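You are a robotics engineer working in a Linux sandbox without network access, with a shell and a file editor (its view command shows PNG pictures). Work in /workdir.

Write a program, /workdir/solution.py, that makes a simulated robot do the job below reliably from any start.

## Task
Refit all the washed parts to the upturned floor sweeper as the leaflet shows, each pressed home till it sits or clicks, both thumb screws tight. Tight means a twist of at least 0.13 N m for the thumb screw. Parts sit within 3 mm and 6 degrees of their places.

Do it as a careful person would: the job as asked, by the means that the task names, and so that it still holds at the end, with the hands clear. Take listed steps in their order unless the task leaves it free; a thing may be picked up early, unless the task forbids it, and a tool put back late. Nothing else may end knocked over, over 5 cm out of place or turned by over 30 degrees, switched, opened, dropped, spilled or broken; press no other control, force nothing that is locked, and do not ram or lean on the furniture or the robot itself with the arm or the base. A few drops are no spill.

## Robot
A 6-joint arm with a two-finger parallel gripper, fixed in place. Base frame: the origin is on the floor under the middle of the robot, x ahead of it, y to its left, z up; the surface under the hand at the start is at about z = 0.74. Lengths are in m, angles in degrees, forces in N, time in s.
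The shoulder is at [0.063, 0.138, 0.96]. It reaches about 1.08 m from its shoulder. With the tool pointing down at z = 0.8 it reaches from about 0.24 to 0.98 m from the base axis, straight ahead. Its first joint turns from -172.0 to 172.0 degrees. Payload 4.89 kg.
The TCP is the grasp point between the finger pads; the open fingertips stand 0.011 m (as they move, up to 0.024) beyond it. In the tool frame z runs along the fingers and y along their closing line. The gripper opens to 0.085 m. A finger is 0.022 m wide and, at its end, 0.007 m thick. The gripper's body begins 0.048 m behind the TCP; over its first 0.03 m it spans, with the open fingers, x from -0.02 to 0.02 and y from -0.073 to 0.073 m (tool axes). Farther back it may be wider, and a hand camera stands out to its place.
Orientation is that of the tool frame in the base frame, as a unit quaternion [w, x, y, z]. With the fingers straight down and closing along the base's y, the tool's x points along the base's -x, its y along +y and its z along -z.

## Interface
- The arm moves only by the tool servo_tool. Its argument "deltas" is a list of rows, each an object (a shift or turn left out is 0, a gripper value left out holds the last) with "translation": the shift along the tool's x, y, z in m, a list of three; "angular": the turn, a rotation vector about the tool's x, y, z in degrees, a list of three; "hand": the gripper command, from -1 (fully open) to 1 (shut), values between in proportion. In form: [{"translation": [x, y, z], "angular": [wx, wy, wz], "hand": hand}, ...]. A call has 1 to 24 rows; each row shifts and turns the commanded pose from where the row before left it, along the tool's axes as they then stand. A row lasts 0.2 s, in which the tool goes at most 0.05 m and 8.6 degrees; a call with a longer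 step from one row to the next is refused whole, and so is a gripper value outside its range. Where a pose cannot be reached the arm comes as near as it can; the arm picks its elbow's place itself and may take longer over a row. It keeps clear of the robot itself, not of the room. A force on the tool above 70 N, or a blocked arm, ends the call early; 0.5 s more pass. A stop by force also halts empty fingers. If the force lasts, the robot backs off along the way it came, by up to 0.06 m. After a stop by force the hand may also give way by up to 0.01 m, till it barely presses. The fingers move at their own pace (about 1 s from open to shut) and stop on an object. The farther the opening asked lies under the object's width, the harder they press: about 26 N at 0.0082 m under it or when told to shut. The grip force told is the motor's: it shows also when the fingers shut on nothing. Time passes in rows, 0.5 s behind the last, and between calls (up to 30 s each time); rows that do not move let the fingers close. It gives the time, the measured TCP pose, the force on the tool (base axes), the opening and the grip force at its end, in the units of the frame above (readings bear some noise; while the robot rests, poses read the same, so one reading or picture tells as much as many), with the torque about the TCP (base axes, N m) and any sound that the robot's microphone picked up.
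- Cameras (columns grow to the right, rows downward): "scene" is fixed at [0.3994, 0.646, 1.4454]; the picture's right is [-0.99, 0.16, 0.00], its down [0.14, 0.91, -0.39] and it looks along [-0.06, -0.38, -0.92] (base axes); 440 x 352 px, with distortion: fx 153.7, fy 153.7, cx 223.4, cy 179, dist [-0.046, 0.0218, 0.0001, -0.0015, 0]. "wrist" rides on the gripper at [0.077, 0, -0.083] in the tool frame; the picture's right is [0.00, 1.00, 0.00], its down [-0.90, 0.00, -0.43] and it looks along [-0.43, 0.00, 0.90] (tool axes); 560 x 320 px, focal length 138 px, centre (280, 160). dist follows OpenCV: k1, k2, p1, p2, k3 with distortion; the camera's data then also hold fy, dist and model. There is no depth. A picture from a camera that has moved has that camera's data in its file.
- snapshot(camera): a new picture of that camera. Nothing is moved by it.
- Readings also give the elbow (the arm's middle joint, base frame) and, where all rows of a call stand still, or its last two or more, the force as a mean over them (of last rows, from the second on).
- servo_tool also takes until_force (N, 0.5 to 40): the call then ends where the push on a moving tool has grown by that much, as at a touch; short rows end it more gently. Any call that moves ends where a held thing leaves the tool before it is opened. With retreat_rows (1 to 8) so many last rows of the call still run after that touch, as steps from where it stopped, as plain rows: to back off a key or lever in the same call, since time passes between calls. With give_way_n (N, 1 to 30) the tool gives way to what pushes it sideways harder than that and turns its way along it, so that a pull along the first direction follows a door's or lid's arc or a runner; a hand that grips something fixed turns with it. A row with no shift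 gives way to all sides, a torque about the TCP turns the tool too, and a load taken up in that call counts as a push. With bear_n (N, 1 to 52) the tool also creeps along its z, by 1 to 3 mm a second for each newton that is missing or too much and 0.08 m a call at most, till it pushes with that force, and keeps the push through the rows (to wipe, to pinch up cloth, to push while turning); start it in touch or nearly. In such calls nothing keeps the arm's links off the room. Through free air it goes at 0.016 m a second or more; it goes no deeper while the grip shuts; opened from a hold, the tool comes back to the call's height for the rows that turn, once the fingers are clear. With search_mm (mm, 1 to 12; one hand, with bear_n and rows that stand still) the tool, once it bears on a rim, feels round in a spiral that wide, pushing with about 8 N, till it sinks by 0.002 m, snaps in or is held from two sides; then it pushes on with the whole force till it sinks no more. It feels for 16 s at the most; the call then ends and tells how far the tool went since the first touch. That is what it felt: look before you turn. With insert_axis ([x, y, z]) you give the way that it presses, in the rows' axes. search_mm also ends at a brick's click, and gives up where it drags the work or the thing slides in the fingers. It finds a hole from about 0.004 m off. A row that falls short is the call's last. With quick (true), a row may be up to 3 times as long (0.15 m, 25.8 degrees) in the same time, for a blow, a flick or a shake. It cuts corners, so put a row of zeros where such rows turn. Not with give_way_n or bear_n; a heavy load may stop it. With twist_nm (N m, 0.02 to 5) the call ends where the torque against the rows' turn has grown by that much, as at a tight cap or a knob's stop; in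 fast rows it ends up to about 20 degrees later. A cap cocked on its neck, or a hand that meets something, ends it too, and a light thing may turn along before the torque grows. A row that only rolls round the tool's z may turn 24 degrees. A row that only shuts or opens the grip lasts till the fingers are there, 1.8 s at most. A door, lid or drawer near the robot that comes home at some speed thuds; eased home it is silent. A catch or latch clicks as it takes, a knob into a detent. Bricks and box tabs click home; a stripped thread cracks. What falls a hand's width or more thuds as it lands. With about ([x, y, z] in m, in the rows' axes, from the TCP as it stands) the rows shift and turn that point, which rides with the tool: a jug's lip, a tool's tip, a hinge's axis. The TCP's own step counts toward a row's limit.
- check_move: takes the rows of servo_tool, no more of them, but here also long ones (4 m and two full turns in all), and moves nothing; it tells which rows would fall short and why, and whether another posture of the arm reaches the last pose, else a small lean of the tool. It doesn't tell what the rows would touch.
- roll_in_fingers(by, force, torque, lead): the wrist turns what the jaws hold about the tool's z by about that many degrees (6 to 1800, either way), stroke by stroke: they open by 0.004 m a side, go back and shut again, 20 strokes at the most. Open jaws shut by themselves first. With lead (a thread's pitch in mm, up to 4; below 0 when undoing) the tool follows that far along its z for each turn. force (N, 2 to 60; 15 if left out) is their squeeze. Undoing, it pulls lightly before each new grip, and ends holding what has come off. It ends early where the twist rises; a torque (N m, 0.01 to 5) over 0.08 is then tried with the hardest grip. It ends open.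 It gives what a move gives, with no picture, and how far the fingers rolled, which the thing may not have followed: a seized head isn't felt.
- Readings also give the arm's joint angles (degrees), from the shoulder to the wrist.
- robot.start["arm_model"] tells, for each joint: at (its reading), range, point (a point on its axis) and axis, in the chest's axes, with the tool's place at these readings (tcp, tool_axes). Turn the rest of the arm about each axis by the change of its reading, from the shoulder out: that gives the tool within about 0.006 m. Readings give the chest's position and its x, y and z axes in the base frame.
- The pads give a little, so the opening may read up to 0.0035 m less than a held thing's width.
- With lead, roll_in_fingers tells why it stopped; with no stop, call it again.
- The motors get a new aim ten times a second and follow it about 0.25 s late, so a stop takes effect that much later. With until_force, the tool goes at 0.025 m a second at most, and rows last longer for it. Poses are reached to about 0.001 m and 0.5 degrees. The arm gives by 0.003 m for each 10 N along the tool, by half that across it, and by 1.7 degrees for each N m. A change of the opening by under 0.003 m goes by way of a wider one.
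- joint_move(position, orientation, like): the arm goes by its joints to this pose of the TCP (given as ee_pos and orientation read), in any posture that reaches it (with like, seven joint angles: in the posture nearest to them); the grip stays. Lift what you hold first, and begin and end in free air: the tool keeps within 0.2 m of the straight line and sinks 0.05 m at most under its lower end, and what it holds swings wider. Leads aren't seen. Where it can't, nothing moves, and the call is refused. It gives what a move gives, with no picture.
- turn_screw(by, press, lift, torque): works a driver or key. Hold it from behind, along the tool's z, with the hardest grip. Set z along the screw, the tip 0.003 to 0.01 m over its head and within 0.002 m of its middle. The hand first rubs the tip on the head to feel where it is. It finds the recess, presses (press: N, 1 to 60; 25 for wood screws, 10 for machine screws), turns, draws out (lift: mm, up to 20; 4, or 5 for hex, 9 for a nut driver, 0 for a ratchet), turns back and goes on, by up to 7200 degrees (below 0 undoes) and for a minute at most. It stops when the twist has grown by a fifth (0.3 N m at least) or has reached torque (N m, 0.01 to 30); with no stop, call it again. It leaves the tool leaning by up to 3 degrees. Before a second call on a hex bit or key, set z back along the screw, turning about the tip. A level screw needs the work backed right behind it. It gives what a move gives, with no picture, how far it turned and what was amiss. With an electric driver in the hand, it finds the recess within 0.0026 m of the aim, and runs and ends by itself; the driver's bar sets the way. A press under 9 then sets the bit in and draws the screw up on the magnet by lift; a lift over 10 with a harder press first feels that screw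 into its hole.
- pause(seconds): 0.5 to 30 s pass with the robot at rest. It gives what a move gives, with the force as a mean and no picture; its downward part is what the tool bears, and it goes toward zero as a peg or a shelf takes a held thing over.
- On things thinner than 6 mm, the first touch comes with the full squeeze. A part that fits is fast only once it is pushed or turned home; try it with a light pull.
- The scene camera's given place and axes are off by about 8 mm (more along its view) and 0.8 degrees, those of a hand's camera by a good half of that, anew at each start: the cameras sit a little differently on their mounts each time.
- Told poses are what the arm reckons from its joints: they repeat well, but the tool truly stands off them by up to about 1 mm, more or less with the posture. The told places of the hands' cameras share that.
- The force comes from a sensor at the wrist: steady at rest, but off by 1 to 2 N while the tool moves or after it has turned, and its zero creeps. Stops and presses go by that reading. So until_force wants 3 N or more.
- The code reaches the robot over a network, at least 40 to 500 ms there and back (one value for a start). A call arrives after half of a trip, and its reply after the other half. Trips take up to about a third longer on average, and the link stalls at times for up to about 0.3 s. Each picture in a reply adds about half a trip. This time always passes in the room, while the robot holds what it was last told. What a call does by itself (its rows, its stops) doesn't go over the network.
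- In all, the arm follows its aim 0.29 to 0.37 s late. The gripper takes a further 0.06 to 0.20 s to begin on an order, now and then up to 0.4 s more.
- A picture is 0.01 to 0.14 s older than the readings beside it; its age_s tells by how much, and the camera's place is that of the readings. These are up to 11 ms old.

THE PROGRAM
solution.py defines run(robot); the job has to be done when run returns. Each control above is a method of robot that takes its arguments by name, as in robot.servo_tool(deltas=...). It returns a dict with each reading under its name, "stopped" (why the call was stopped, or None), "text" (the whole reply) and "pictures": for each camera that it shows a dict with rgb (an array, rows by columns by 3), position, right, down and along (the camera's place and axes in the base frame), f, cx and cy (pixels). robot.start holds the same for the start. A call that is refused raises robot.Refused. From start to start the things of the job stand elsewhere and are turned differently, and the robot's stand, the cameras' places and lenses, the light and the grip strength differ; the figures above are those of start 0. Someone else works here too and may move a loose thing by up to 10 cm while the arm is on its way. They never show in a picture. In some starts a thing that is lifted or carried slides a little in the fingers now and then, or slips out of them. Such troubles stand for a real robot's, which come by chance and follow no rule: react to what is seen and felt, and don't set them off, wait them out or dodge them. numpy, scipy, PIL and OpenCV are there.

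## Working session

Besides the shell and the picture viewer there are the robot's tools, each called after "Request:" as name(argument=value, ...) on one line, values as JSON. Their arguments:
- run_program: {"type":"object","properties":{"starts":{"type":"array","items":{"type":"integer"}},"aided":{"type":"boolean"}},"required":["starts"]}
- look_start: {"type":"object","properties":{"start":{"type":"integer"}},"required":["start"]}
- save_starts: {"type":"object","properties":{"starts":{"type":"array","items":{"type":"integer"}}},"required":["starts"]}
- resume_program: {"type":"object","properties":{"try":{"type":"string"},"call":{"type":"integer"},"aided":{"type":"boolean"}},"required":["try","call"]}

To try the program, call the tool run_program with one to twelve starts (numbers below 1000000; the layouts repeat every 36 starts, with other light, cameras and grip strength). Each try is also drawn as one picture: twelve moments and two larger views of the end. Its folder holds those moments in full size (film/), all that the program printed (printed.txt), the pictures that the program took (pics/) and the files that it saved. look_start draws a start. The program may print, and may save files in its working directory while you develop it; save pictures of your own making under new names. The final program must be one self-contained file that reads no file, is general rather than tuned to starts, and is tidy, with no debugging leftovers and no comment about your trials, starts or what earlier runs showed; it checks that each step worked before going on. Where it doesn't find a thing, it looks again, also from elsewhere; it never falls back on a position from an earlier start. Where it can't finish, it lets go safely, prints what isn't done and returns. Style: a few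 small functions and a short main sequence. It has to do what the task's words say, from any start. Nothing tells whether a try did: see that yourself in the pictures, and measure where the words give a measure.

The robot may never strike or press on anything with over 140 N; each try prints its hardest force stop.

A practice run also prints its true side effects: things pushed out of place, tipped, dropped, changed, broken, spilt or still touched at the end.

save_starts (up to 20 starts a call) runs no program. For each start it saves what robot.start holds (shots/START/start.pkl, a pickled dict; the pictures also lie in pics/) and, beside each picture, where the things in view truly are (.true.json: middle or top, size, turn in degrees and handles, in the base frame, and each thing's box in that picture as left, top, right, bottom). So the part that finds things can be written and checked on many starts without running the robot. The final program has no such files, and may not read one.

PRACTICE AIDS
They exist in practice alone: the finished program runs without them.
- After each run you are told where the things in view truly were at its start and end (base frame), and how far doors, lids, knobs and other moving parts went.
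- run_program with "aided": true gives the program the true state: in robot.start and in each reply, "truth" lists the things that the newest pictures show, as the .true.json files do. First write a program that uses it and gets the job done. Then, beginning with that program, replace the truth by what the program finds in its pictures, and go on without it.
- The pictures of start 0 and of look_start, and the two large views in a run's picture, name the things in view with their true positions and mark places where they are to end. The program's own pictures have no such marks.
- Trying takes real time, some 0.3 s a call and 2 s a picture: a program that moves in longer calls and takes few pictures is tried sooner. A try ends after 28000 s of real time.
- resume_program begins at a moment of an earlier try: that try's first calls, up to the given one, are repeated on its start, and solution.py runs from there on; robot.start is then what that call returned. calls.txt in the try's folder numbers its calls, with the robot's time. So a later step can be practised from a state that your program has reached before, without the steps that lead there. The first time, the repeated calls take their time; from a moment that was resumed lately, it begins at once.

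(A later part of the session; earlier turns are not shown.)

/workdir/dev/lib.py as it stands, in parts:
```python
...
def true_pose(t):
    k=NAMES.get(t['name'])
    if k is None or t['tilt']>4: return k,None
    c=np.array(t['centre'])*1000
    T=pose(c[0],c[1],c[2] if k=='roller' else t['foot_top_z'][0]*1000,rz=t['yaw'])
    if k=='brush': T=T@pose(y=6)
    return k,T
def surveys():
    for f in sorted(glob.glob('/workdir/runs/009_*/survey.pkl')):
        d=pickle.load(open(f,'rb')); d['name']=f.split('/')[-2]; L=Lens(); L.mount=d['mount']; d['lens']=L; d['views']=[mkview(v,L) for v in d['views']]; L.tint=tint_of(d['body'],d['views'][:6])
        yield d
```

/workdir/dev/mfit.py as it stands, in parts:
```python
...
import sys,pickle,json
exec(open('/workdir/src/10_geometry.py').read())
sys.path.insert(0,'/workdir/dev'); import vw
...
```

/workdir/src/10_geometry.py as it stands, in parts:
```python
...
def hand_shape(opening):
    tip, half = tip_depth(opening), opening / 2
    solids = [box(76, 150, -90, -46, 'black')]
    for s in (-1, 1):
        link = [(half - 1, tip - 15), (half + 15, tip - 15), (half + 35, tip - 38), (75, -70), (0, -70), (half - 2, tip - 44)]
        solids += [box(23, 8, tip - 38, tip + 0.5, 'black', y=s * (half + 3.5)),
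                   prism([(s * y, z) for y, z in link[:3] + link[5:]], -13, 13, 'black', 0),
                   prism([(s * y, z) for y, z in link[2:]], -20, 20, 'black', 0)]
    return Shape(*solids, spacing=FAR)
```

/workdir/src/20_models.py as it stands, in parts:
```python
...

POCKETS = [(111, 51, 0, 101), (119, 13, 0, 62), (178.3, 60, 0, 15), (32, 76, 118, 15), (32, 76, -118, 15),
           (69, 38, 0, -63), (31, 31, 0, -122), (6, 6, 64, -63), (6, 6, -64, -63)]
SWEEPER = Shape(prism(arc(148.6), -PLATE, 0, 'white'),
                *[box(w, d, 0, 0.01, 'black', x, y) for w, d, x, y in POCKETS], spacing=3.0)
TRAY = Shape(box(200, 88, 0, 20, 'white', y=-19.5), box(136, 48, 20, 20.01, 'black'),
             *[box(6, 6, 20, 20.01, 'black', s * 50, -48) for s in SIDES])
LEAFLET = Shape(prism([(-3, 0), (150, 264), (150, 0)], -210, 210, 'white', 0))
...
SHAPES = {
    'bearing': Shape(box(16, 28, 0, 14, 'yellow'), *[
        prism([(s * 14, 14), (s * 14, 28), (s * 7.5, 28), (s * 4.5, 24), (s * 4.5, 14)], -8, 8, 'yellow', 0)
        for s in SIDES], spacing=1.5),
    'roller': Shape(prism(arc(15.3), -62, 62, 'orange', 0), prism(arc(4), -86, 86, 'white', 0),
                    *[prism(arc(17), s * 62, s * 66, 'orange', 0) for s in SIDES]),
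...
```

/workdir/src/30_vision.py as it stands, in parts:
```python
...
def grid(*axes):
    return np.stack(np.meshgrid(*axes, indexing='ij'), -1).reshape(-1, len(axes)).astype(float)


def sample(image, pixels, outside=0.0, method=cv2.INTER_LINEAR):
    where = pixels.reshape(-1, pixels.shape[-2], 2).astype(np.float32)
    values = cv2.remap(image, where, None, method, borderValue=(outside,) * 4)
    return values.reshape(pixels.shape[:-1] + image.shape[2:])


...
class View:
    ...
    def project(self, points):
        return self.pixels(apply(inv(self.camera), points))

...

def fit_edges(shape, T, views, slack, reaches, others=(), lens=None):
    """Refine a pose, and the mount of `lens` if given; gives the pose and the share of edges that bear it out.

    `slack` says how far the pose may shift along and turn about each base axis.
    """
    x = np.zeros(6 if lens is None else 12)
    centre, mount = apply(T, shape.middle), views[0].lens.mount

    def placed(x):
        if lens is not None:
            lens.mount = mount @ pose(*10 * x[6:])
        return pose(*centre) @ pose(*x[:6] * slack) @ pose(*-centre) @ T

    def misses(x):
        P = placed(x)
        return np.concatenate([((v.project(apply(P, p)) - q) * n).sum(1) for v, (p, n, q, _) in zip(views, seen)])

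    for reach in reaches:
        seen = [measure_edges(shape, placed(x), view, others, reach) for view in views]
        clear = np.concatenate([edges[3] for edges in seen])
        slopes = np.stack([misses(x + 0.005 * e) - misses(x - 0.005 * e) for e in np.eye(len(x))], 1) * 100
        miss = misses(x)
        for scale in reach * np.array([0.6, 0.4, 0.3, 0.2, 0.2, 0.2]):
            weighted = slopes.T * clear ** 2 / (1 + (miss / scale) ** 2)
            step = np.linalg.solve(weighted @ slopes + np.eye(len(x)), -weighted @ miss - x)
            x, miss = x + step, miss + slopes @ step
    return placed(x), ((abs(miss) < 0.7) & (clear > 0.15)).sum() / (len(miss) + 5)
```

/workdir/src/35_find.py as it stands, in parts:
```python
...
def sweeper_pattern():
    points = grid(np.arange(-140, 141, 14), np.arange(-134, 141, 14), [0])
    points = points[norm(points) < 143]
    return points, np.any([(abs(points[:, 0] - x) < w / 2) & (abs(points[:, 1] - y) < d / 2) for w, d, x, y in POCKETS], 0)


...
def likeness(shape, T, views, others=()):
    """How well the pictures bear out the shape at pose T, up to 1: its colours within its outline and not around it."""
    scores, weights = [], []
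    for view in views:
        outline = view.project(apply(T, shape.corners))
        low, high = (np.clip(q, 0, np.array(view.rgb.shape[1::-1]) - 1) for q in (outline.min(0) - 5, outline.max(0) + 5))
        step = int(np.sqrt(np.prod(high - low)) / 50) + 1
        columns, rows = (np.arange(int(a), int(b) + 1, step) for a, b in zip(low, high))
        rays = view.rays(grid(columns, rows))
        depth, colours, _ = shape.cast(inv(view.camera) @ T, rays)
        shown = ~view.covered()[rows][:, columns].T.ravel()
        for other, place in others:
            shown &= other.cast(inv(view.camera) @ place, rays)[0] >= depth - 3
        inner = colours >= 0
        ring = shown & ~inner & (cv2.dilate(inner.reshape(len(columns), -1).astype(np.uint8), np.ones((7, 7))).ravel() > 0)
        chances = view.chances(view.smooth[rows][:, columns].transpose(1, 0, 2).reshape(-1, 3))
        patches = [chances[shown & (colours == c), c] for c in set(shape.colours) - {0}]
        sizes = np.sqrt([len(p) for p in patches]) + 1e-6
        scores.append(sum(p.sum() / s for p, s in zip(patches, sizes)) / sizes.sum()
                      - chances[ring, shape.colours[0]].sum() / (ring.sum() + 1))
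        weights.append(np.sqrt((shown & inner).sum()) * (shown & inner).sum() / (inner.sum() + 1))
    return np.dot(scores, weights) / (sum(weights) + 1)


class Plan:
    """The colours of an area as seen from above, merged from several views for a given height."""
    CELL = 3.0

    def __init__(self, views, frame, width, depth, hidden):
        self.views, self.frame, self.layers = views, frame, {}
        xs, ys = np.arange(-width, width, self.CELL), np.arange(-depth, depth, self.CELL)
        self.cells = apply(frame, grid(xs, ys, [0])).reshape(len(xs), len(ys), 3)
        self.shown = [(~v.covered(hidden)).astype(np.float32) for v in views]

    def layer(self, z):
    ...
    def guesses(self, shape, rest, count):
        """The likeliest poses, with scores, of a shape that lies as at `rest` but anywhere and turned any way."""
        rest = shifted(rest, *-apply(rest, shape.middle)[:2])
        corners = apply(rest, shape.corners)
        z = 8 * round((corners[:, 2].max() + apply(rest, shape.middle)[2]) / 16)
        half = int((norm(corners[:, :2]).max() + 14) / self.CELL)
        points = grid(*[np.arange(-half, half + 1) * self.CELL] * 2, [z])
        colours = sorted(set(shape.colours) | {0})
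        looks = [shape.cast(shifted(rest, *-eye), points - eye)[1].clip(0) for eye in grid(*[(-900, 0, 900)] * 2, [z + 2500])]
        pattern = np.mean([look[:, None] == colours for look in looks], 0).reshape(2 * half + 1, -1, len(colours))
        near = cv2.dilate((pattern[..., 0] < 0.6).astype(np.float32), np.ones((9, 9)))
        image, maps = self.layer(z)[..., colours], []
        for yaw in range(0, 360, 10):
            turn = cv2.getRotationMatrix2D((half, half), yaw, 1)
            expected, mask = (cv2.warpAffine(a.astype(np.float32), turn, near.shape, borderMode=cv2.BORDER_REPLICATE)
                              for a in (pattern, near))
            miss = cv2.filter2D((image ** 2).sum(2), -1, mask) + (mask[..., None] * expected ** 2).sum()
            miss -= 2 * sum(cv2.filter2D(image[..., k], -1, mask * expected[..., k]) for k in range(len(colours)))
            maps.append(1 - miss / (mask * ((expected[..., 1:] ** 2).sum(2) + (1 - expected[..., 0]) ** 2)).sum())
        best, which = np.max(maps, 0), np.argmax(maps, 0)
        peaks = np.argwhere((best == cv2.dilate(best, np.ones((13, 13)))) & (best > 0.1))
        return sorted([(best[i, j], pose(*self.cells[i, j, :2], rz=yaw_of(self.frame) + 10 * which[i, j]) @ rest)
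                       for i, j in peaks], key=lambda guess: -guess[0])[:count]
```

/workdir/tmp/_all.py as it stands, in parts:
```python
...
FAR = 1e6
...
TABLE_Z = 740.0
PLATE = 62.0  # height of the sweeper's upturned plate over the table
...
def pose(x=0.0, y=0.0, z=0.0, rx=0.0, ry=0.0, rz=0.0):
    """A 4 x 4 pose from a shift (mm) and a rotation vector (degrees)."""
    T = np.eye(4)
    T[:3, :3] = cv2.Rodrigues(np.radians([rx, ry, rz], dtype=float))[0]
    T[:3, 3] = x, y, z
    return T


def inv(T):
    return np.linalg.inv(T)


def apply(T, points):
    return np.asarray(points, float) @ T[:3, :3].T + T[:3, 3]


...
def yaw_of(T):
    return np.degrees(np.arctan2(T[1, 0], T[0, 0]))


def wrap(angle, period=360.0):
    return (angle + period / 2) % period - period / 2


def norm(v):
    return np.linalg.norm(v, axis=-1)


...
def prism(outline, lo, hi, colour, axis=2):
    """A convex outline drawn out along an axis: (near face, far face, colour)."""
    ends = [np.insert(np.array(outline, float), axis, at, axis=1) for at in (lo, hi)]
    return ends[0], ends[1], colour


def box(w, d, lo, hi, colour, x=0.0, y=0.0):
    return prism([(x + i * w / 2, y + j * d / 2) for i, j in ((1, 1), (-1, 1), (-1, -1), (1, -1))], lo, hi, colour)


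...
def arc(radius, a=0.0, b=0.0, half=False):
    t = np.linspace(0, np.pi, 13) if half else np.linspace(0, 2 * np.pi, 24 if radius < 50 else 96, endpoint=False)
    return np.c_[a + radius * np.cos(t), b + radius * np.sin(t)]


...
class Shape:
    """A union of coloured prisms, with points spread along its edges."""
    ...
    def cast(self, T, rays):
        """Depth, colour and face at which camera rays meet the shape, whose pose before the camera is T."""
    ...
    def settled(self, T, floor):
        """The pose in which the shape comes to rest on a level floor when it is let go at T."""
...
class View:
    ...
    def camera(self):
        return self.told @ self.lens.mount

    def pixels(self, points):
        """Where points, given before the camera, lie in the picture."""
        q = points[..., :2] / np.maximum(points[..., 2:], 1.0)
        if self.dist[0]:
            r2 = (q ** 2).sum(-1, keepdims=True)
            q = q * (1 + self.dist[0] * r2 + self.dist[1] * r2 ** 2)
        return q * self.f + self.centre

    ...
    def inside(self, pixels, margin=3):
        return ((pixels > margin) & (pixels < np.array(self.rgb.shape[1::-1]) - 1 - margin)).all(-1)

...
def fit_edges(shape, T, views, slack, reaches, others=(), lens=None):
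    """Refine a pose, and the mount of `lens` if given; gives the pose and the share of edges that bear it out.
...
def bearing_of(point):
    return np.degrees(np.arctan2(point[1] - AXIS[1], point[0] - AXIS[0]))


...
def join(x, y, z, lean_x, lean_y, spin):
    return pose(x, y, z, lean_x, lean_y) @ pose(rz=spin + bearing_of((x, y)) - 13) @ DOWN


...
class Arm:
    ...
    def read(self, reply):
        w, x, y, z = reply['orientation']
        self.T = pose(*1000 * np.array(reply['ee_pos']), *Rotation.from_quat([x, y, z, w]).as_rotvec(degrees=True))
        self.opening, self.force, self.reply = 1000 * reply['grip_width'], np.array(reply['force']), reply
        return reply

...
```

View /workdir/tmp/a.png

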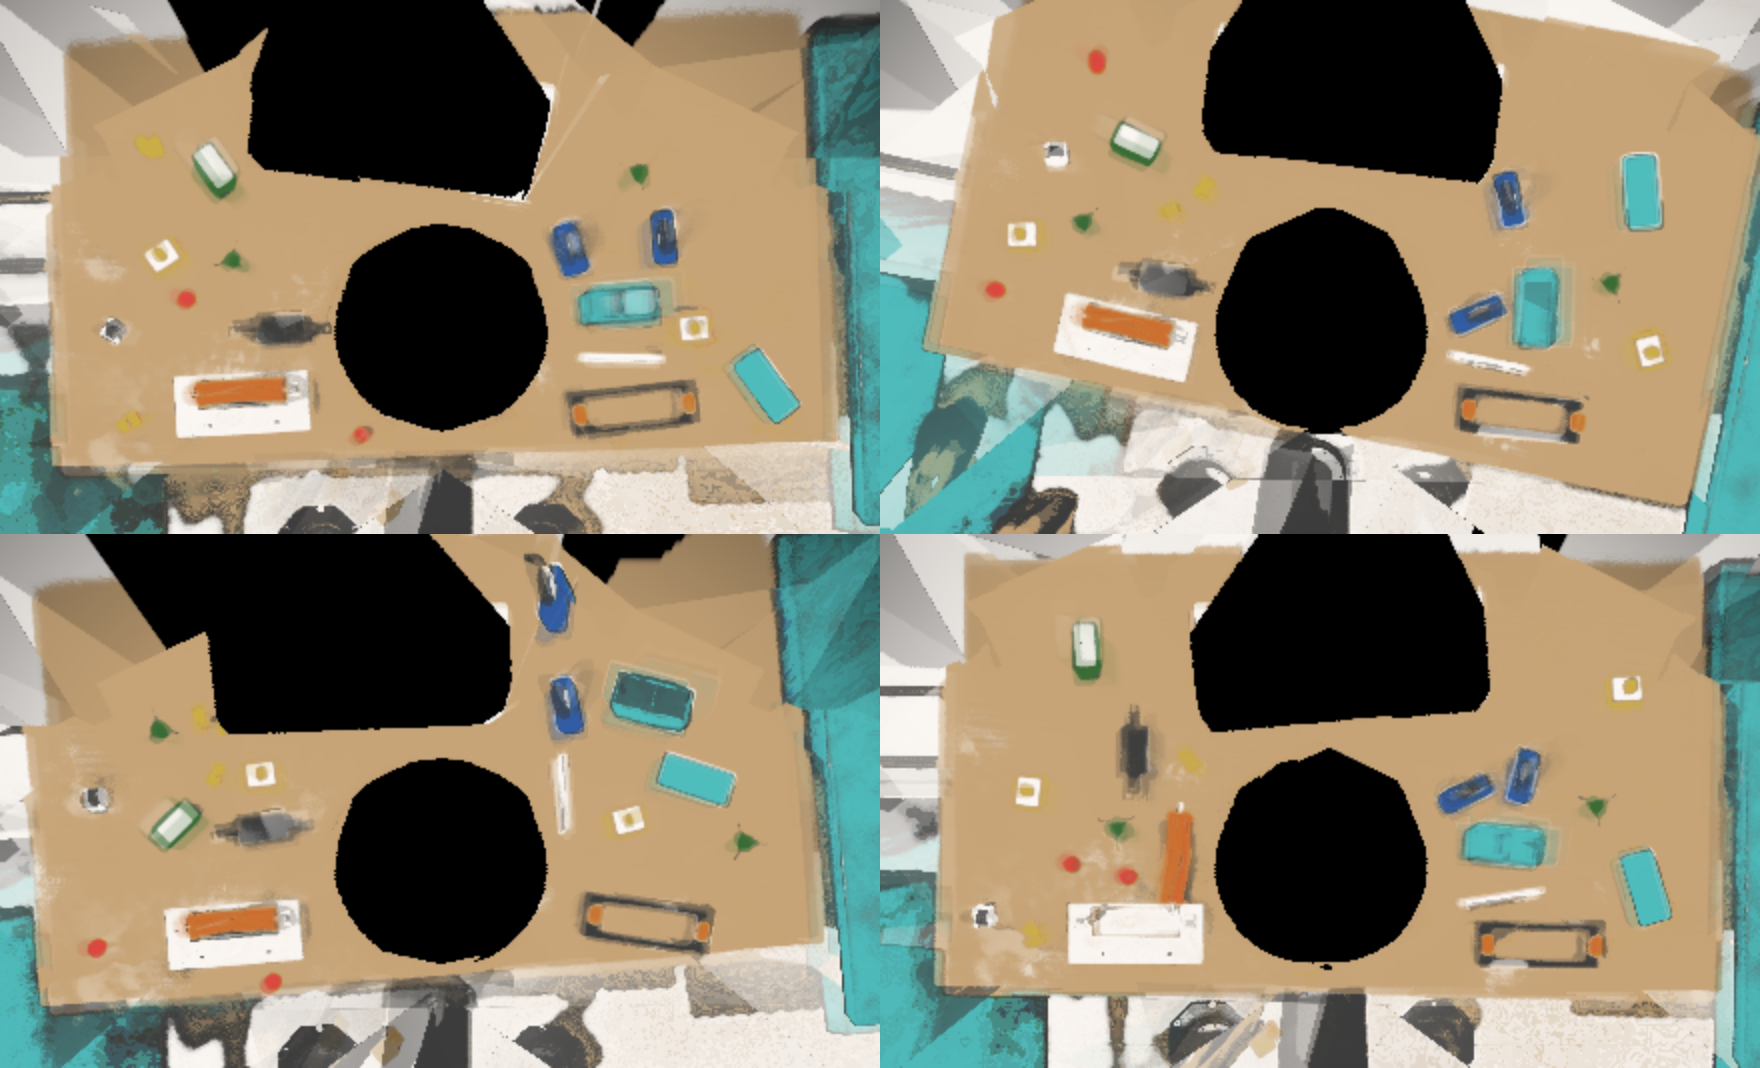

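```bash
cd /workdir; python3 - <<'E'
s=open('/workdir/src/35_find.py').read()
s=s.replace('CELL = 3.0','CELL = 4.0').replace('np.ones((9, 9)))\n        image','np.ones((7, 7)))\n        image').replace('range(0, 360, 10)','range(0, 360, 12)').replace('10 * which','12 * which').replace('np.ones((13, 13))','np.ones((9, 9))')
s=s.replace('''        image, maps = self.layer(z)[..., colours], []
''','''        image, maps = self.layer(z)[..., colours], []
        image[..., 0] *= 0.5
        pattern[..., 0] *= 0.5
''').replace('(1 - expected[..., 0])','(0.5 - expected[..., 0])')
s+='''

def best_views(shape, T, views, hidden, count=4):
    """The nearest views in which the shape isn't hidden."""
    centre = apply(T, shape.middle)
    ranked = []
    for view in sorted(views, key=lambda v: norm(v.camera[:3, 3] - centre)):
        points = apply(inv(view.camera) @ T, shape.points[::7])
        shown = view.inside(view.pixels(points))
        for other, place in [(view.hand, view.tool), *hidden]:
            shown &= other.cast(inv(view.camera) @ place, points)[0] > 0.97
        if shown.mean() > 0.6:
            ranked.append(view)
    return ranked[:count]
'''
open('/workdir/src/35_find.py','w').write(s)
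s=open('/workdir/src/20_models.py').read()
s=s.replace("prism(arc(4), -86, 86, 'white', 0)","prism(arc(4)[::3], -86, 86, 'wood', 0)")
s=s.replace("""TRAY = Shape(box(200, 88, 0, 20, 'white', y=-19.5), box(136, 48, 20, 20.01, 'black'),
             *[""","""TRAY = Shape(box(200, 88, 0, 20, 'white', y=-19.5), *[""")
open('/workdir/src/20_models.py','w').write(s)
E
cat > tmp/t.py <<'E'
from dev.lib import *
SYM=dict(brush=120,screw=1e-3)
res={}
for n,d in enumerate(surveys()):
    if n%2!=int(sys.argv[1]): continue
    V=d['views']; body=d['body']
    tr={}
    for v in V:
        for t in v.truth: tr[(t['name'],tuple(t['centre']))]=t
    hid=[(SWEEPER,body),(LEAFLET,d['leaf'])]
    plan=Plan(V,pose(*body[:3,3],rz=bearing_of(body[:3,3])-90)@pose(y=90),660,400,hid)
    for k,s in list(SHAPES.items())+[('tray',TRAY)]:
        t0=time.time(); o=[]
        for ri,R in enumerate([pose(),pose(rx=180),pose(rx=90)][:3 if k=='screw' else 1]):
          for sc,P in plan.guesses(s,s.settled(R,TABLE_Z),2 if k=='screw' else 4):
            vs=best_views(s,P,V,hid)
            if not vs: continue
            loose=3 if k in('roller','screw') else .03
            P,share=fit_edges(s,P,vs,(10,10,loose,loose,loose,15),(6,4,2,1.5),hid)
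            lk=likeness(s,P,vs,hid)
            TT=[true_pose(t)[1] for t in tr.values() if NAMES.get(t['name'])==k and t['tilt']<5]
            e=min([(norm(P[:3,3]-T[:3,3]),wrap(yaw_of(P)-yaw_of(T),SYM.get(k,180))) for T in TT]+[(99,0)])
            o.append((sc+share+lk,f'{"uds"[ri]}{sc*100:.0f}/{share*100:.0f}/{lk*100:.0f}'+(f'[{e[0]:.1f},{e[1]:.0f}]' if e[0]<30 else '')))
        print(k,d['name'][9:],round(time.time()-t0,1),' '.join(x[1] for x in sorted(o)[::-1]))
E
(./py tmp/t.py 0 > tmp/o0 & ./py tmp/t.py 1 > tmp/o1; wait); sort tmp/o0 tmp/o1
```

```text
battery 11 0.6 u75/65/76[0.8,0] u42/10/39 u40/3/13 u39/6/9
battery 13 0.7 u78/67/78[2.1,-0] u39/6/11 u39/4/12 u40/8/7
battery 15 0.7 u86/72/80[1.1,-0] u41/17/26 u44/6/17 u43/5/13
battery 16 0.6 u75/73/79[1.6,-0] u41/6/8 u39/2/13 u37/6/10
battery 18 0.7 u63/44/75[1.3,-1] u47/6/15 u38/9/11 u37/2/6
battery 20 0.7 u75/70/77[0.5,-1] u41/6/15 u42/3/14 u37/5/10
battery 23 0.9 u68/60/80[0.6,-2] u44/11/32 u44/9/25 u44/2/9
battery 3 0.5 u40/16/25 u47/7/26 u42/6/15 u40/4/13
battery 30 0.8 u83/71/80[1.0,-0] u40/2/34 u44/6/18 u40/2/10
battery 4 0.7 u84/40/71[2.6,-1] u42/2/12 u42/1/11 u40/4/10
battery 44 0.7 u78/67/81[0.7,0] u45/8/28 u52/10/18 u42/12/22
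battery 9 0.6 u81/70/80[0.6,1] u45/15/23 u40/6/15 u41/3/14
bearing 11 2.9 u86/71/73[1.8,0] u55/75/84[0.9,-4] u42/11/14 u38/16/13
bearing 13 2.8 u85/74/77[1.9,-1] u88/61/70[1.8,1] u39/8/19 u41/7/14
bearing 15 0.7 u91/82/76[0.9,-0] u90/74/72[1.8,-1] u39/16/22 u46/2/12
bearing 16 1.0 u87/80/70[1.9,1] u83/70/75[0.5,-0] u41/13/28 u38/11/24
bearing 18 0.6 u88/70/79[2.7,3] u55/70/78[3.3,0] u41/11/15 u40/6/14
bearing 20 1.0 u82/74/80[0.4,2] u45/14/30 u44/6/24 u37/15/4
bearing 23 0.7 u79/78/81[0.6,1] u49/26/56[3.1,-80] u47/15/21 u54/7/21
bearing 3 0.6 u92/85/83[0.8,-0] u83/81/80[1.3,-1] u57/10/27 u44/22/22
bearing 30 0.6 u76/71/82[2.0,-1] u71/65/80[1.7,3] u55/8/22 u50/5/6
bearing 4 0.6 u93/42/69[1.3,-3] u93/37/52[3.0,-9] u34/14/18 u42/4/13
bearing 44 0.6 u77/82/82[1.4,3] u76/73/77[0.9,3] u38/12/22 u40/17/8
bearing 9 0.6 u87/73/75[0.5,1] u87/72/71[1.2,2] u38/15/21 u43/8/12
brush 11 1.0 u75/37/48[2.1,-1] u72/32/48[0.6,5] u15/0/0 u12/0/0
brush 13 1.0 u75/35/45[2.7,0] u73/33/48[2.4,-1] u15/0/0 u13/0/0
brush 15 0.7 u76/38/53[2.3,0] u74/33/49[0.6,2] u13/0/0 u13/0/0
brush 16 1.1 u73/35/58[1.0,-1] u76/36/46[0.6,-1] u16/0/2 u15/0/-0
brush 18 0.6 u76/27/44[1.5,-2] u60/27/42[1.0,-3] u14/0/-0 u14/0/0
brush 20 1.1 u73/32/49[1.8,0] u73/29/47[0.9,-2] u14/0/0 u11/0/0
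brush 23 0.5 u72/28/44[0.8,3] u55/23/37[3.2,-11] u14/0/0
brush 3 0.7 u72/32/49[1.9,0] u69/32/44[0.6,-3] u12/0/-0 u12/0/0
brush 30 0.5 u78/26/49[0.4,-0] u69/27/39[3.1,-12] u11/0/-1
brush 4 0.7 u74/19/44[1.7,-3] u75/16/42[3.0,-4] u24/7/20 u21/6/7
brush 44 0.6 u75/35/49[2.2,0] u69/29/48[2.0,-7] u12/0/0 u12/0/-0
brush 9 0.7 u73/30/45[1.2,3] u72/30/47[2.2,-3] u11/0/0 u11/0/0
caster 11 0.7 u74/45/52 u42/1/11 u44/3/-4 u46/2/-15
caster 13 1.0 u57/58/56 u41/8/20 u43/4/20 u41/6/19
caster 15 0.7 u61/52/39[1.3,-0] u45/22/13 u41/11/0 u38/6/-14
caster 16 1.0 u61/52/38[0.2,-1] u47/5/25 u38/5/1 u41/4/-4
caster 18 0.6 u63/61/62 u42/7/24 u48/4/-11 u46/4/-14
caster 20 0.7 u50/12/23 u46/5/13 u44/8/4 u44/2/-10
caster 23 0.9 u65/57/54[0.3,2] u48/6/10 u54/2/-10 u48/2/-21
caster 3 0.7 u63/57/63 u49/6/15 u47/6/8 u49/4/6
caster 30 0.6 u53/65/60[2.3,-2] u48/7/-11 u47/4/-9 u48/0/-21
caster 4 0.6 u72/33/44 u41/4/21 u43/7/7 u44/1/-6
caster 44 0.6 u46/14/15 u47/5/17 u47/6/-3 u50/0/-16
caster 9 0.7 u47/8/21 u50/4/15 u43/4/18 u42/1/-3
cover 11 0.7 u89/57/72[1.5,1] u63/12/34 u63/6/23 u64/5/18
cover 13 0.6 u87/51/51[1.6,0] u58/7/38 u66/5/24 u61/3/16
cover 15 0.7 u86/61/68[1.0,0] u64/8/34 u61/5/26 u68/7/14
cover 16 1.0 u86/64/70[0.8,-0] u56/10/38 u64/7/23 u66/4/15
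cover 18 0.6 u88/56/77[0.7,-0] u63/4/13 u60/11/8 u61/0/7
cover 20 0.6 u89/54/77[0.5,0] u64/9/21 u61/6/24 u63/2/11
cover 23 1.0 u86/51/74[0.4,-1] u66/7/17 u64/4/3 u62/1/1
cover 3 0.6 u88/56/68[1.6,1] u61/5/34 u62/3/22 u59/3/16
cover 30 1.0 u86/36/62[0.5,0] u65/8/29 u66/6/25 u63/4/13
cover 4 0.7 u81/24/50[2.1,-1] u64/5/22 u59/5/25 u59/4/24
cover 44 0.7 u90/64/78[0.8,0] u65/9/17 u63/6/15 u64/5/14
cover 9 0.8 u88/63/60[1.1,-0] u59/7/18 u61/3/18 u60/3/13
cup 11 0.6 u84/44/53 u83/7/56 u70/2/18 u68/1/13
cup 13 0.7 u92/38/76 u87/14/42 u72/4/26 u65/6/14
cup 15 0.6 u87/13/45 u73/5/30 u70/5/10 u69/1/12
cup 16 0.6 u94/60/70 u85/10/51 u70/5/32 u73/6/15
cup 18 0.6 u91/42/73 u87/12/54 u68/5/23 u68/0/5
cup 20 0.7 u79/40/75 u87/14/57 u73/5/28 u66/5/29
cup 23 0.8 u90/57/71[0.5,-0] u85/10/43 u70/5/19 u67/5/21
cup 3 0.6 u90/38/73 u87/14/56 u69/11/31 u70/4/12
cup 30 0.6 u85/48/64[1.6,0] u86/15/44 u69/13/31 u69/7/18
cup 4 0.6 u93/42/69 u85/23/42 u67/12/28 u74/2/31
cup 44 0.8 u85/45/55 u87/15/53 u68/7/28 u69/4/11
cup 9 0.6 u87/52/70 u86/15/51 u70/14/35 u71/14/20
filter 11 0.7 u65/29/61[1.7,6] u70/34/49[0.9,0] u40/8/23 u38/9/20
filter 13 0.7 u64/25/62[0.2,5] u68/24/58[2.7,-0] u47/9/26 u36/11/21
filter 15 0.7 u69/41/68[1.4,-0] u63/25/59[0.5,1] u46/11/22 u43/10/23
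filter 16 0.8 u71/33/65[1.1,-2] u50/42/59[3.7,1] u45/10/26 u38/6/17
filter 18 0.7 u63/28/55[1.8,4] u66/23/54[1.7,-0] u52/13/32 u33/4/10
filter 20 0.7 u75/37/72[0.6,-0] u62/30/59[2.4,3] u43/10/29 u36/12/24
filter 23 1.1 u66/42/72[1.0,-0] u63/26/53[3.3,0] u50/14/27 u33/12/19
filter 3 0.7 u53/36/69[3.1,-1] u49/43/63[3.6,2] u43/13/25 u37/4/12
filter 30 0.7 u65/33/64[1.8,-1] u45/39/64[2.1,-0] u48/16/25 u40/5/10
filter 4 0.7 u72/23/52[4.1,-3] u73/20/51[3.6,-0] u43/9/25 u38/6/26
filter 44 0.7 u68/42/48[1.7,-0] u63/35/58[0.2,0] u38/20/19 u38/9/29
filter 9 0.7 u70/43/69[1.1,0] u74/37/56[1.3,-0] u39/10/20 u37/6/14
guard 11 0.8 u62/46/56[0.4,0] u41/17/4 u40/5/-3 u45/3/-7
guard 13 1.1 u58/55/64[1.8,-0] u39/4/-6 u34/3/-1 u34/3/-3
guard 15 1.1 u72/55/67[1.5,-0] u41/21/12 u43/5/-6 u40/1/-12
guard 16 0.9 u74/56/63[1.6,0] u34/11/8 u35/6/5 u34/3/-0
guard 18 1.2 u67/67/69[1.8,-0] u43/10/2 u44/10/1 u44/3/-3
guard 20 1.1 u71/64/73[1.2,0] u38/12/-9 u40/2/-1 u41/4/-3
guard 23 0.9 u75/52/64[0.4,-0] u48/4/0 u46/3/-1 u46/4/-3
guard 3 1.1 u72/61/58[2.2,-0] u42/18/4 u44/16/0 u42/6/2
guard 30 1.0 u69/51/64[1.5,0] u44/27/20 u44/2/-5 u47/3/-12
guard 4 0.9 u64/34/64[2.1,-0] u32/4/4 u38/3/-7 u31/2/-8
guard 44 1.1 u76/58/70[2.2,-0] u50/5/-1 u52/2/-1 u48/1/-11
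guard 9 1.2 u65/65/66[0.8,1] u40/5/-1 u41/4/-5 u40/0/-1
lid 11 0.7 u91/67/89 u78/19/33 u68/27/33 u66/22/30
lid 13 0.9 u95/58/84 u85/14/43 u70/16/18 u64/17/16
lid 15 0.6 u92/76/85 u67/28/52 u63/21/37 u62/2/26
lid 16 1.2 u95/72/90 u88/12/40 u72/7/20 u71/7/17
lid 18 0.7 u92/70/85 u80/15/36 u67/26/29 u66/4/14
lid 20 0.7 u95/64/89 u73/37/50 u65/11/17 u66/6/19
lid 23 1.1 u96/46/80[0.4,-0] u82/18/38 u66/21/18 u62/1/17
lid 3 0.7 u96/66/89 u86/11/38 u71/14/21 u66/13/26
lid 30 0.9 u95/58/83[2.2,0] u77/24/30 u64/26/30 u64/16/36
lid 4 0.6 u95/36/78 u87/23/55 u63/24/31 u69/2/33
lid 44 0.7 u94/66/82 u75/19/28 u63/31/26 u62/5/17
lid 9 0.9 u93/64/83 u82/22/40 u66/31/43 u68/21/31
roller 11 1.2 u83/47/75[4.9,-1] u22/7/7 u19/7/9 u19/4/7
roller 13 0.9 u85/50/72[7.3,-1] u22/9/9 u20/4/9 u20/4/8
roller 15 1.2 u78/46/72[7.3,-1] u22/7/7 u19/5/10 u19/8/5
roller 16 1.1 u88/40/73[1.7,0] u23/7/11 u24/6/9 u23/7/8
roller 18 1.4 u82/29/73[2.0,-2] u22/6/8 u22/5/9 u21/4/8
roller 20 1.6 u88/54/71 u22/5/11 u22/6/8 u22/5/9
roller 23 1.0 u81/49/69[6.4,-1] u22/5/17 u23/6/10 u22/5/9
roller 3 1.0 u79/39/73[3.5,-2] u22/9/8 u20/8/8 u21/6/9
roller 30 1.0 u86/40/71 u22/6/10 u22/6/10 u23/5/9
roller 4 0.9 u84/38/75[4.1,-1] u24/7/15 u25/8/10 u23/2/9
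roller 44 1.0 u85/44/64 u22/9/8 u22/6/10 u24/4/8
roller 9 1.0 u79/39/70[2.8,-0] u20/7/9 u21/6/7 u20/5/8
screw 11 1.4 u87/56/75[1.7,-0] s82/28/62 d74/45/51 s80/40/51 u63/20/26 d79/11/15
screw 13 1.2 u90/69/72[1.0,-0] u87/59/74[1.8,0] s82/26/73 s65/29/69 d82/17/22 d73/16/13
screw 15 1.4 u89/77/75[0.6,-0] u79/66/80[0.8,0] s73/15/52 s70/16/53[29.4,0] d72/6/18 d67/18/6
screw 16 1.6 u89/69/67[1.2,-0] u85/65/70[2.2,0] s85/27/65 d81/25/57 s82/21/46 d83/14/48
screw 18 1.0 u88/65/68[0.8,-0] d72/58/62 s83/28/61 s82/25/55 u63/31/58 d81/14/18
screw 20 1.0 u89/69/71[1.1,-0] u84/66/75[0.9,-0] s84/30/73 d80/25/64 s72/13/58[27.7,-0] d73/21/37
screw 23 1.3 u80/68/74[1.4,0] u87/63/72[0.9,0] s81/39/73 s83/14/55 d78/13/18 d71/11/23
screw 3 1.1 u84/70/76[1.6,-0] u87/65/76[1.5,-0] s75/22/71 s79/24/54 d83/19/45 d73/10/9
screw 30 1.0 u79/57/70[3.8,-0] s73/46/67 s43/39/67 d54/24/54 d48/23/54 u51/23/39
screw 4 1.0 u85/59/64[2.1,-0] u67/58/71[1.5,-0] s81/13/51[27.9,0] d80/21/35 s53/15/56[29.9,0] d48/29/44
screw 44 1.0 u50/64/71[0.8,0] u61/44/67 d67/36/65 s75/23/60 s37/8/27[28.4,0] d26/22/9
screw 9 1.2 u79/71/78[0.6,-0] u73/73/79[0.9,-0] d63/37/72 s66/28/73 s70/21/59[28.8,0] d57/13/24
tray 11 0.7 u79/25/32 u80/22/28 u80/17/20 u81/8/19
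tray 13 1.1 u80/31/33 u80/25/33 u80/19/27 u80/5/12
tray 15 0.6 u78/24/26 u80/21/24 u76/11/15 u76/3/12
tray 16 1.1 u95/42/75 u80/37/41 u82/16/18 u82/13/7
tray 18 0.6 u81/24/29 u80/25/30 u80/25/28 u78/14/17
tray 20 0.8 u97/46/75 u82/32/30 u81/31/29 u79/30/31
tray 23 0.7 u80/36/43 u80/22/35 u80/24/29 u80/25/27
tray 3 0.7 u79/29/34 u81/29/32 u80/25/31 u81/22/26
tray 30 0.7 u94/35/67 u81/27/37 u80/24/32 u80/15/26
tray 4 0.7 u82/29/36 u80/26/36 u80/23/33 u80/21/33
tray 44 0.8 u90/48/68 u79/25/34 u80/22/27 u81/17/31
tray 9 0.7 u80/29/31 u80/33/24 u80/11/17 u80/10/13
wheel 11 1.2 u71/53/64[1.0,-1] u67/47/66[1.1,0] u43/2/11 u41/1/8
wheel 13 1.4 u70/49/67[2.1,-0] u61/42/70[1.8,0] u42/4/20 u42/4/15
wheel 15 1.2 u58/57/70[1.1,-0] u46/10/23 u42/3/18 u43/2/14
wheel 16 1.5 u71/58/67[1.7,0] u67/50/59[1.9,1] u43/3/18 u41/1/8
wheel 18 0.9 u72/48/70[0.8,-1] u43/4/23 u40/3/17 u44/2/11
wheel 20 1.4 u66/66/70[1.7,0] u51/9/10 u46/5/16 u45/3/15
wheel 23 1.1 u72/52/71[0.1,-0] u63/42/66[0.8,-0] u44/3/12 u43/3/-2
wheel 3 0.9 u72/55/71[1.3,-1] u69/53/67[1.6,0] u41/2/15 u43/2/8
wheel 30 0.9 u70/56/64[1.1,-0] u66/53/66[1.3,1] u49/5/14 u42/2/-1
wheel 4 0.9 u67/32/69[3.3,-1] u74/32/60[1.2,-0] u45/3/21 u43/0/14
wheel 44 0.9 u75/53/72[2.8,-2] u42/58/72[4.2,2] u41/1/10 u41/2/9
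wheel 9 1.0 u64/53/68[0.8,0] u58/54/72[0.2,-1] u45/4/16 u42/2/7
wiper 11 0.5 u85/74/79[0.2,-0] u71/20/30 u64/0/6 u68/7/-11
wiper 13 0.7 u91/69/78[1.9,-0] u64/22/39 u56/16/30 u69/10/14
wiper 15 0.8 u89/54/66[1.3,-0] u60/23/33 u60/12/27 u57/11/19
wiper 16 0.5 u80/58/76[1.8,-1] u55/18/46 u54/13/29 u56/9/18
wiper 18 0.9 u77/57/71[1.8,0] u64/14/27 u62/13/28 u59/11/22
wiper 20 0.7 u83/71/81[1.3,-0] u58/20/42 u69/7/21 u54/7/22
wiper 23 0.6 u88/58/80[0.4,0] u67/12/21 u64/11/20 u63/10/19
wiper 3 0.6 u89/56/69[1.7,0] u64/11/36 u62/15/21 u62/7/20
wiper 30 0.8 u93/68/83[0.5,0] u63/12/37 u62/13/22 u65/9/16
wiper 4 0.6 u93/53/84[1.9,-1] u57/8/17 u57/9/16 u56/3/1
wiper 44 0.6 u91/62/70[1.1,0] u70/18/28 u65/16/29 u72/12/21
wiper 9 0.6 u88/70/87[1.0,-0] u66/31/74 u66/25/71 u64/6/8
```

```bash
cd /workdir; python3 - <<'E'
s=open('/workdir/src/30_vision.py').read()
s=s.replace('''def fit_edges(shape, T, views, slack, reaches, others=(), lens=None):''','''def fit_edges(shape, T, views, slack, reaches, others=(), pivot=None, lens=None):''')
s=s.replace('''shift along and turn about each base axis.''','''shift along and turn about the axes of `pivot`.''')
s=s.replace('''    centre, mount = apply(T, shape.middle), views[0].lens.mount
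''','''    pivot = pose(*apply(T, shape.middle)) if pivot is None else pivot
    mount = views[0].lens.mount
''').replace("return pose(*centre) @ pose(*x[:6] * slack) @ pose(*-centre) @ T","return pivot @ pose(*x[:6] * slack) @ inv(pivot) @ T")
open('/workdir/src/30_vision.py','w').write(s)

s=open('/workdir/src/10_geometry.py').read()
s=s.replace("return Shape(*solids, spacing=FAR)","return Shape(*solids, spacing=6.0)")
open('/workdir/src/10_geometry.py','w').write(s)

s=open('/workdir/src/20_models.py').read()
s=s[:s.index('POCKETS =')]+'''POCKETS = [  # width, length, x, y, depth
    (111, 51, 0, 101, 32), (119, 13, 0, 62, 12), (178.3, 60, 0, 15, 18), (32, 76, 118, 15, 18), (32, 76, -118, 15, 18),
    (69, 38, 0, -63, 25), (31, 31, 0, -122, 14), (6, 6, 64, -63, 20), (6, 6, -64, -63, 20)]
WELLS = [(136, 44, 0, 15, 40), (17, 29, 79.5, 15, 36), (17, 29, -79.5, 15, 36)]
SWEEPER = Shape(prism(arc(148.6), -PLATE, 0, 'white'),
                *[box(w, d, 0, 0.01, 'black', x, y) for w, d, x, y, _ in POCKETS], spacing=3.0)
HOLLOWS = Shape(*[box(w, d, -depth, 500, 'black', x, y) for w, d, x, y, depth in POCKETS + WELLS], spacing=FAR)
'''+s[s.index('TRAY ='):]+'''
PINCHES = {  # where the pads take each kind of part: x, z, turn about z, width
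    'bearing': [(3.5, 23.5, 0, 28), (-3.5, 23.5, 0, 28), (0, 14, 0, 28), (0, 14, 90, 16)],
    'roller': [(0, 0, 0, 33)],
    'guard': [(0, 10, 0, 72)],
    'wiper': [(0, 19, 0, 4), (0, 6, 0, 12)],
    'cup': [(0, 38, 0, 50), (0, 22, 0, 50)],
    'battery': [(0, 30, 0, 37), (0, 30, 90, 68), (0, 18, 0, 37), (0, 18, 90, 68)],
    'filter': [(0, 28, 90, 12), (0, 28, 0, 18), (0, 12, 0, 42), (0, 12, 90, 48.6)],
    'lid': [(0, 11, 0, 50)],
    'cover': [(0, 9, 0, 45)],
    'screw': [(0, 26.5, turn, 24) for turn in range(0, 180, 15)],
    'caster': [(0, 20, 90, 30), (0, 20, 0, 30)],
    'wheel': [(0, 25, 90, 31), (0, 25, 0, 75), (0, 42, 90, 18)],
    'brush': [(0, 10, turn, 22) for turn in (0, 30, 60, 90, 120, 150)],
}
STEPS = [  # the leaflet's order, with each part's place on the plate
    ('bearing', -79.5, 15, -36), ('bearing', 79.5, 15, -36), ('roller', 0, 15, -18), ('guard', 0, 15, -8),
    ('wiper', 0, 62, -12), ('cup', 0, 101, -32), ('battery', 0, -63, -25),
    ('filter', -26.5, 101, -29), ('filter', 26.5, 101, -29), ('lid', 0, 101, 7), ('cover', 0, -63, 0),
    ('screw', -64, -63, -16), ('screw', 64, -63, -16),
    ('caster', 0, -122, -14), ('wheel', -118, 15, -18), ('wheel', 118, 15, -18),
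    ('brush', -84, -106.5, 0), ('brush', 84, -106.5, 0)]
'''
open('/workdir/src/20_models.py','w').write(s)
s=open('/workdir/src/35_find.py').read()
s=s.replace("for w, d, x, y in POCKETS","for w, d, x, y, _ in POCKETS")
open('/workdir/src/35_find.py','w').write(s)
E
cat > tmp/t.py <<'E'
from dev.lib import *
ims=[]
for n,d in enumerate(surveys()):
    if d['name'] not in('009_start13',): continue
    for v in d['views'][2:6]:
        im=(255*(v.rgb/255.)**.45).astype('u1')[...,::-1]
        # rectify to plate
        k=3; P=grid(np.arange(150,-150,-1/k),np.arange(-150,150,1/k),[0])[:,[1,0,2]]
        r=sample(im.copy(),v.project(apply(d['body'],P)).reshape(300*k,300*k,2),method=cv2.INTER_CUBIC)
        eye=apply(inv(d['body']),v.camera[:3,3])
        for w,l,x,y,dep in POCKETS+WELLS:
            c=box(w,l,-dep,0,'black',x,y)[0]; c=eye+(c-eye)*eye[2]/(eye[2]+dep)
            for q in c: cv2.circle(r,(int((q[0]+150)*k),int((150-q[1])*k)),2,(0,0,255),-1)
        ims.append(r)
cv2.imwrite('tmp/a.png',np.hstack([ims[0],ims[2]]))
E
./py tmp/t.py
```

```text
(no output)
```

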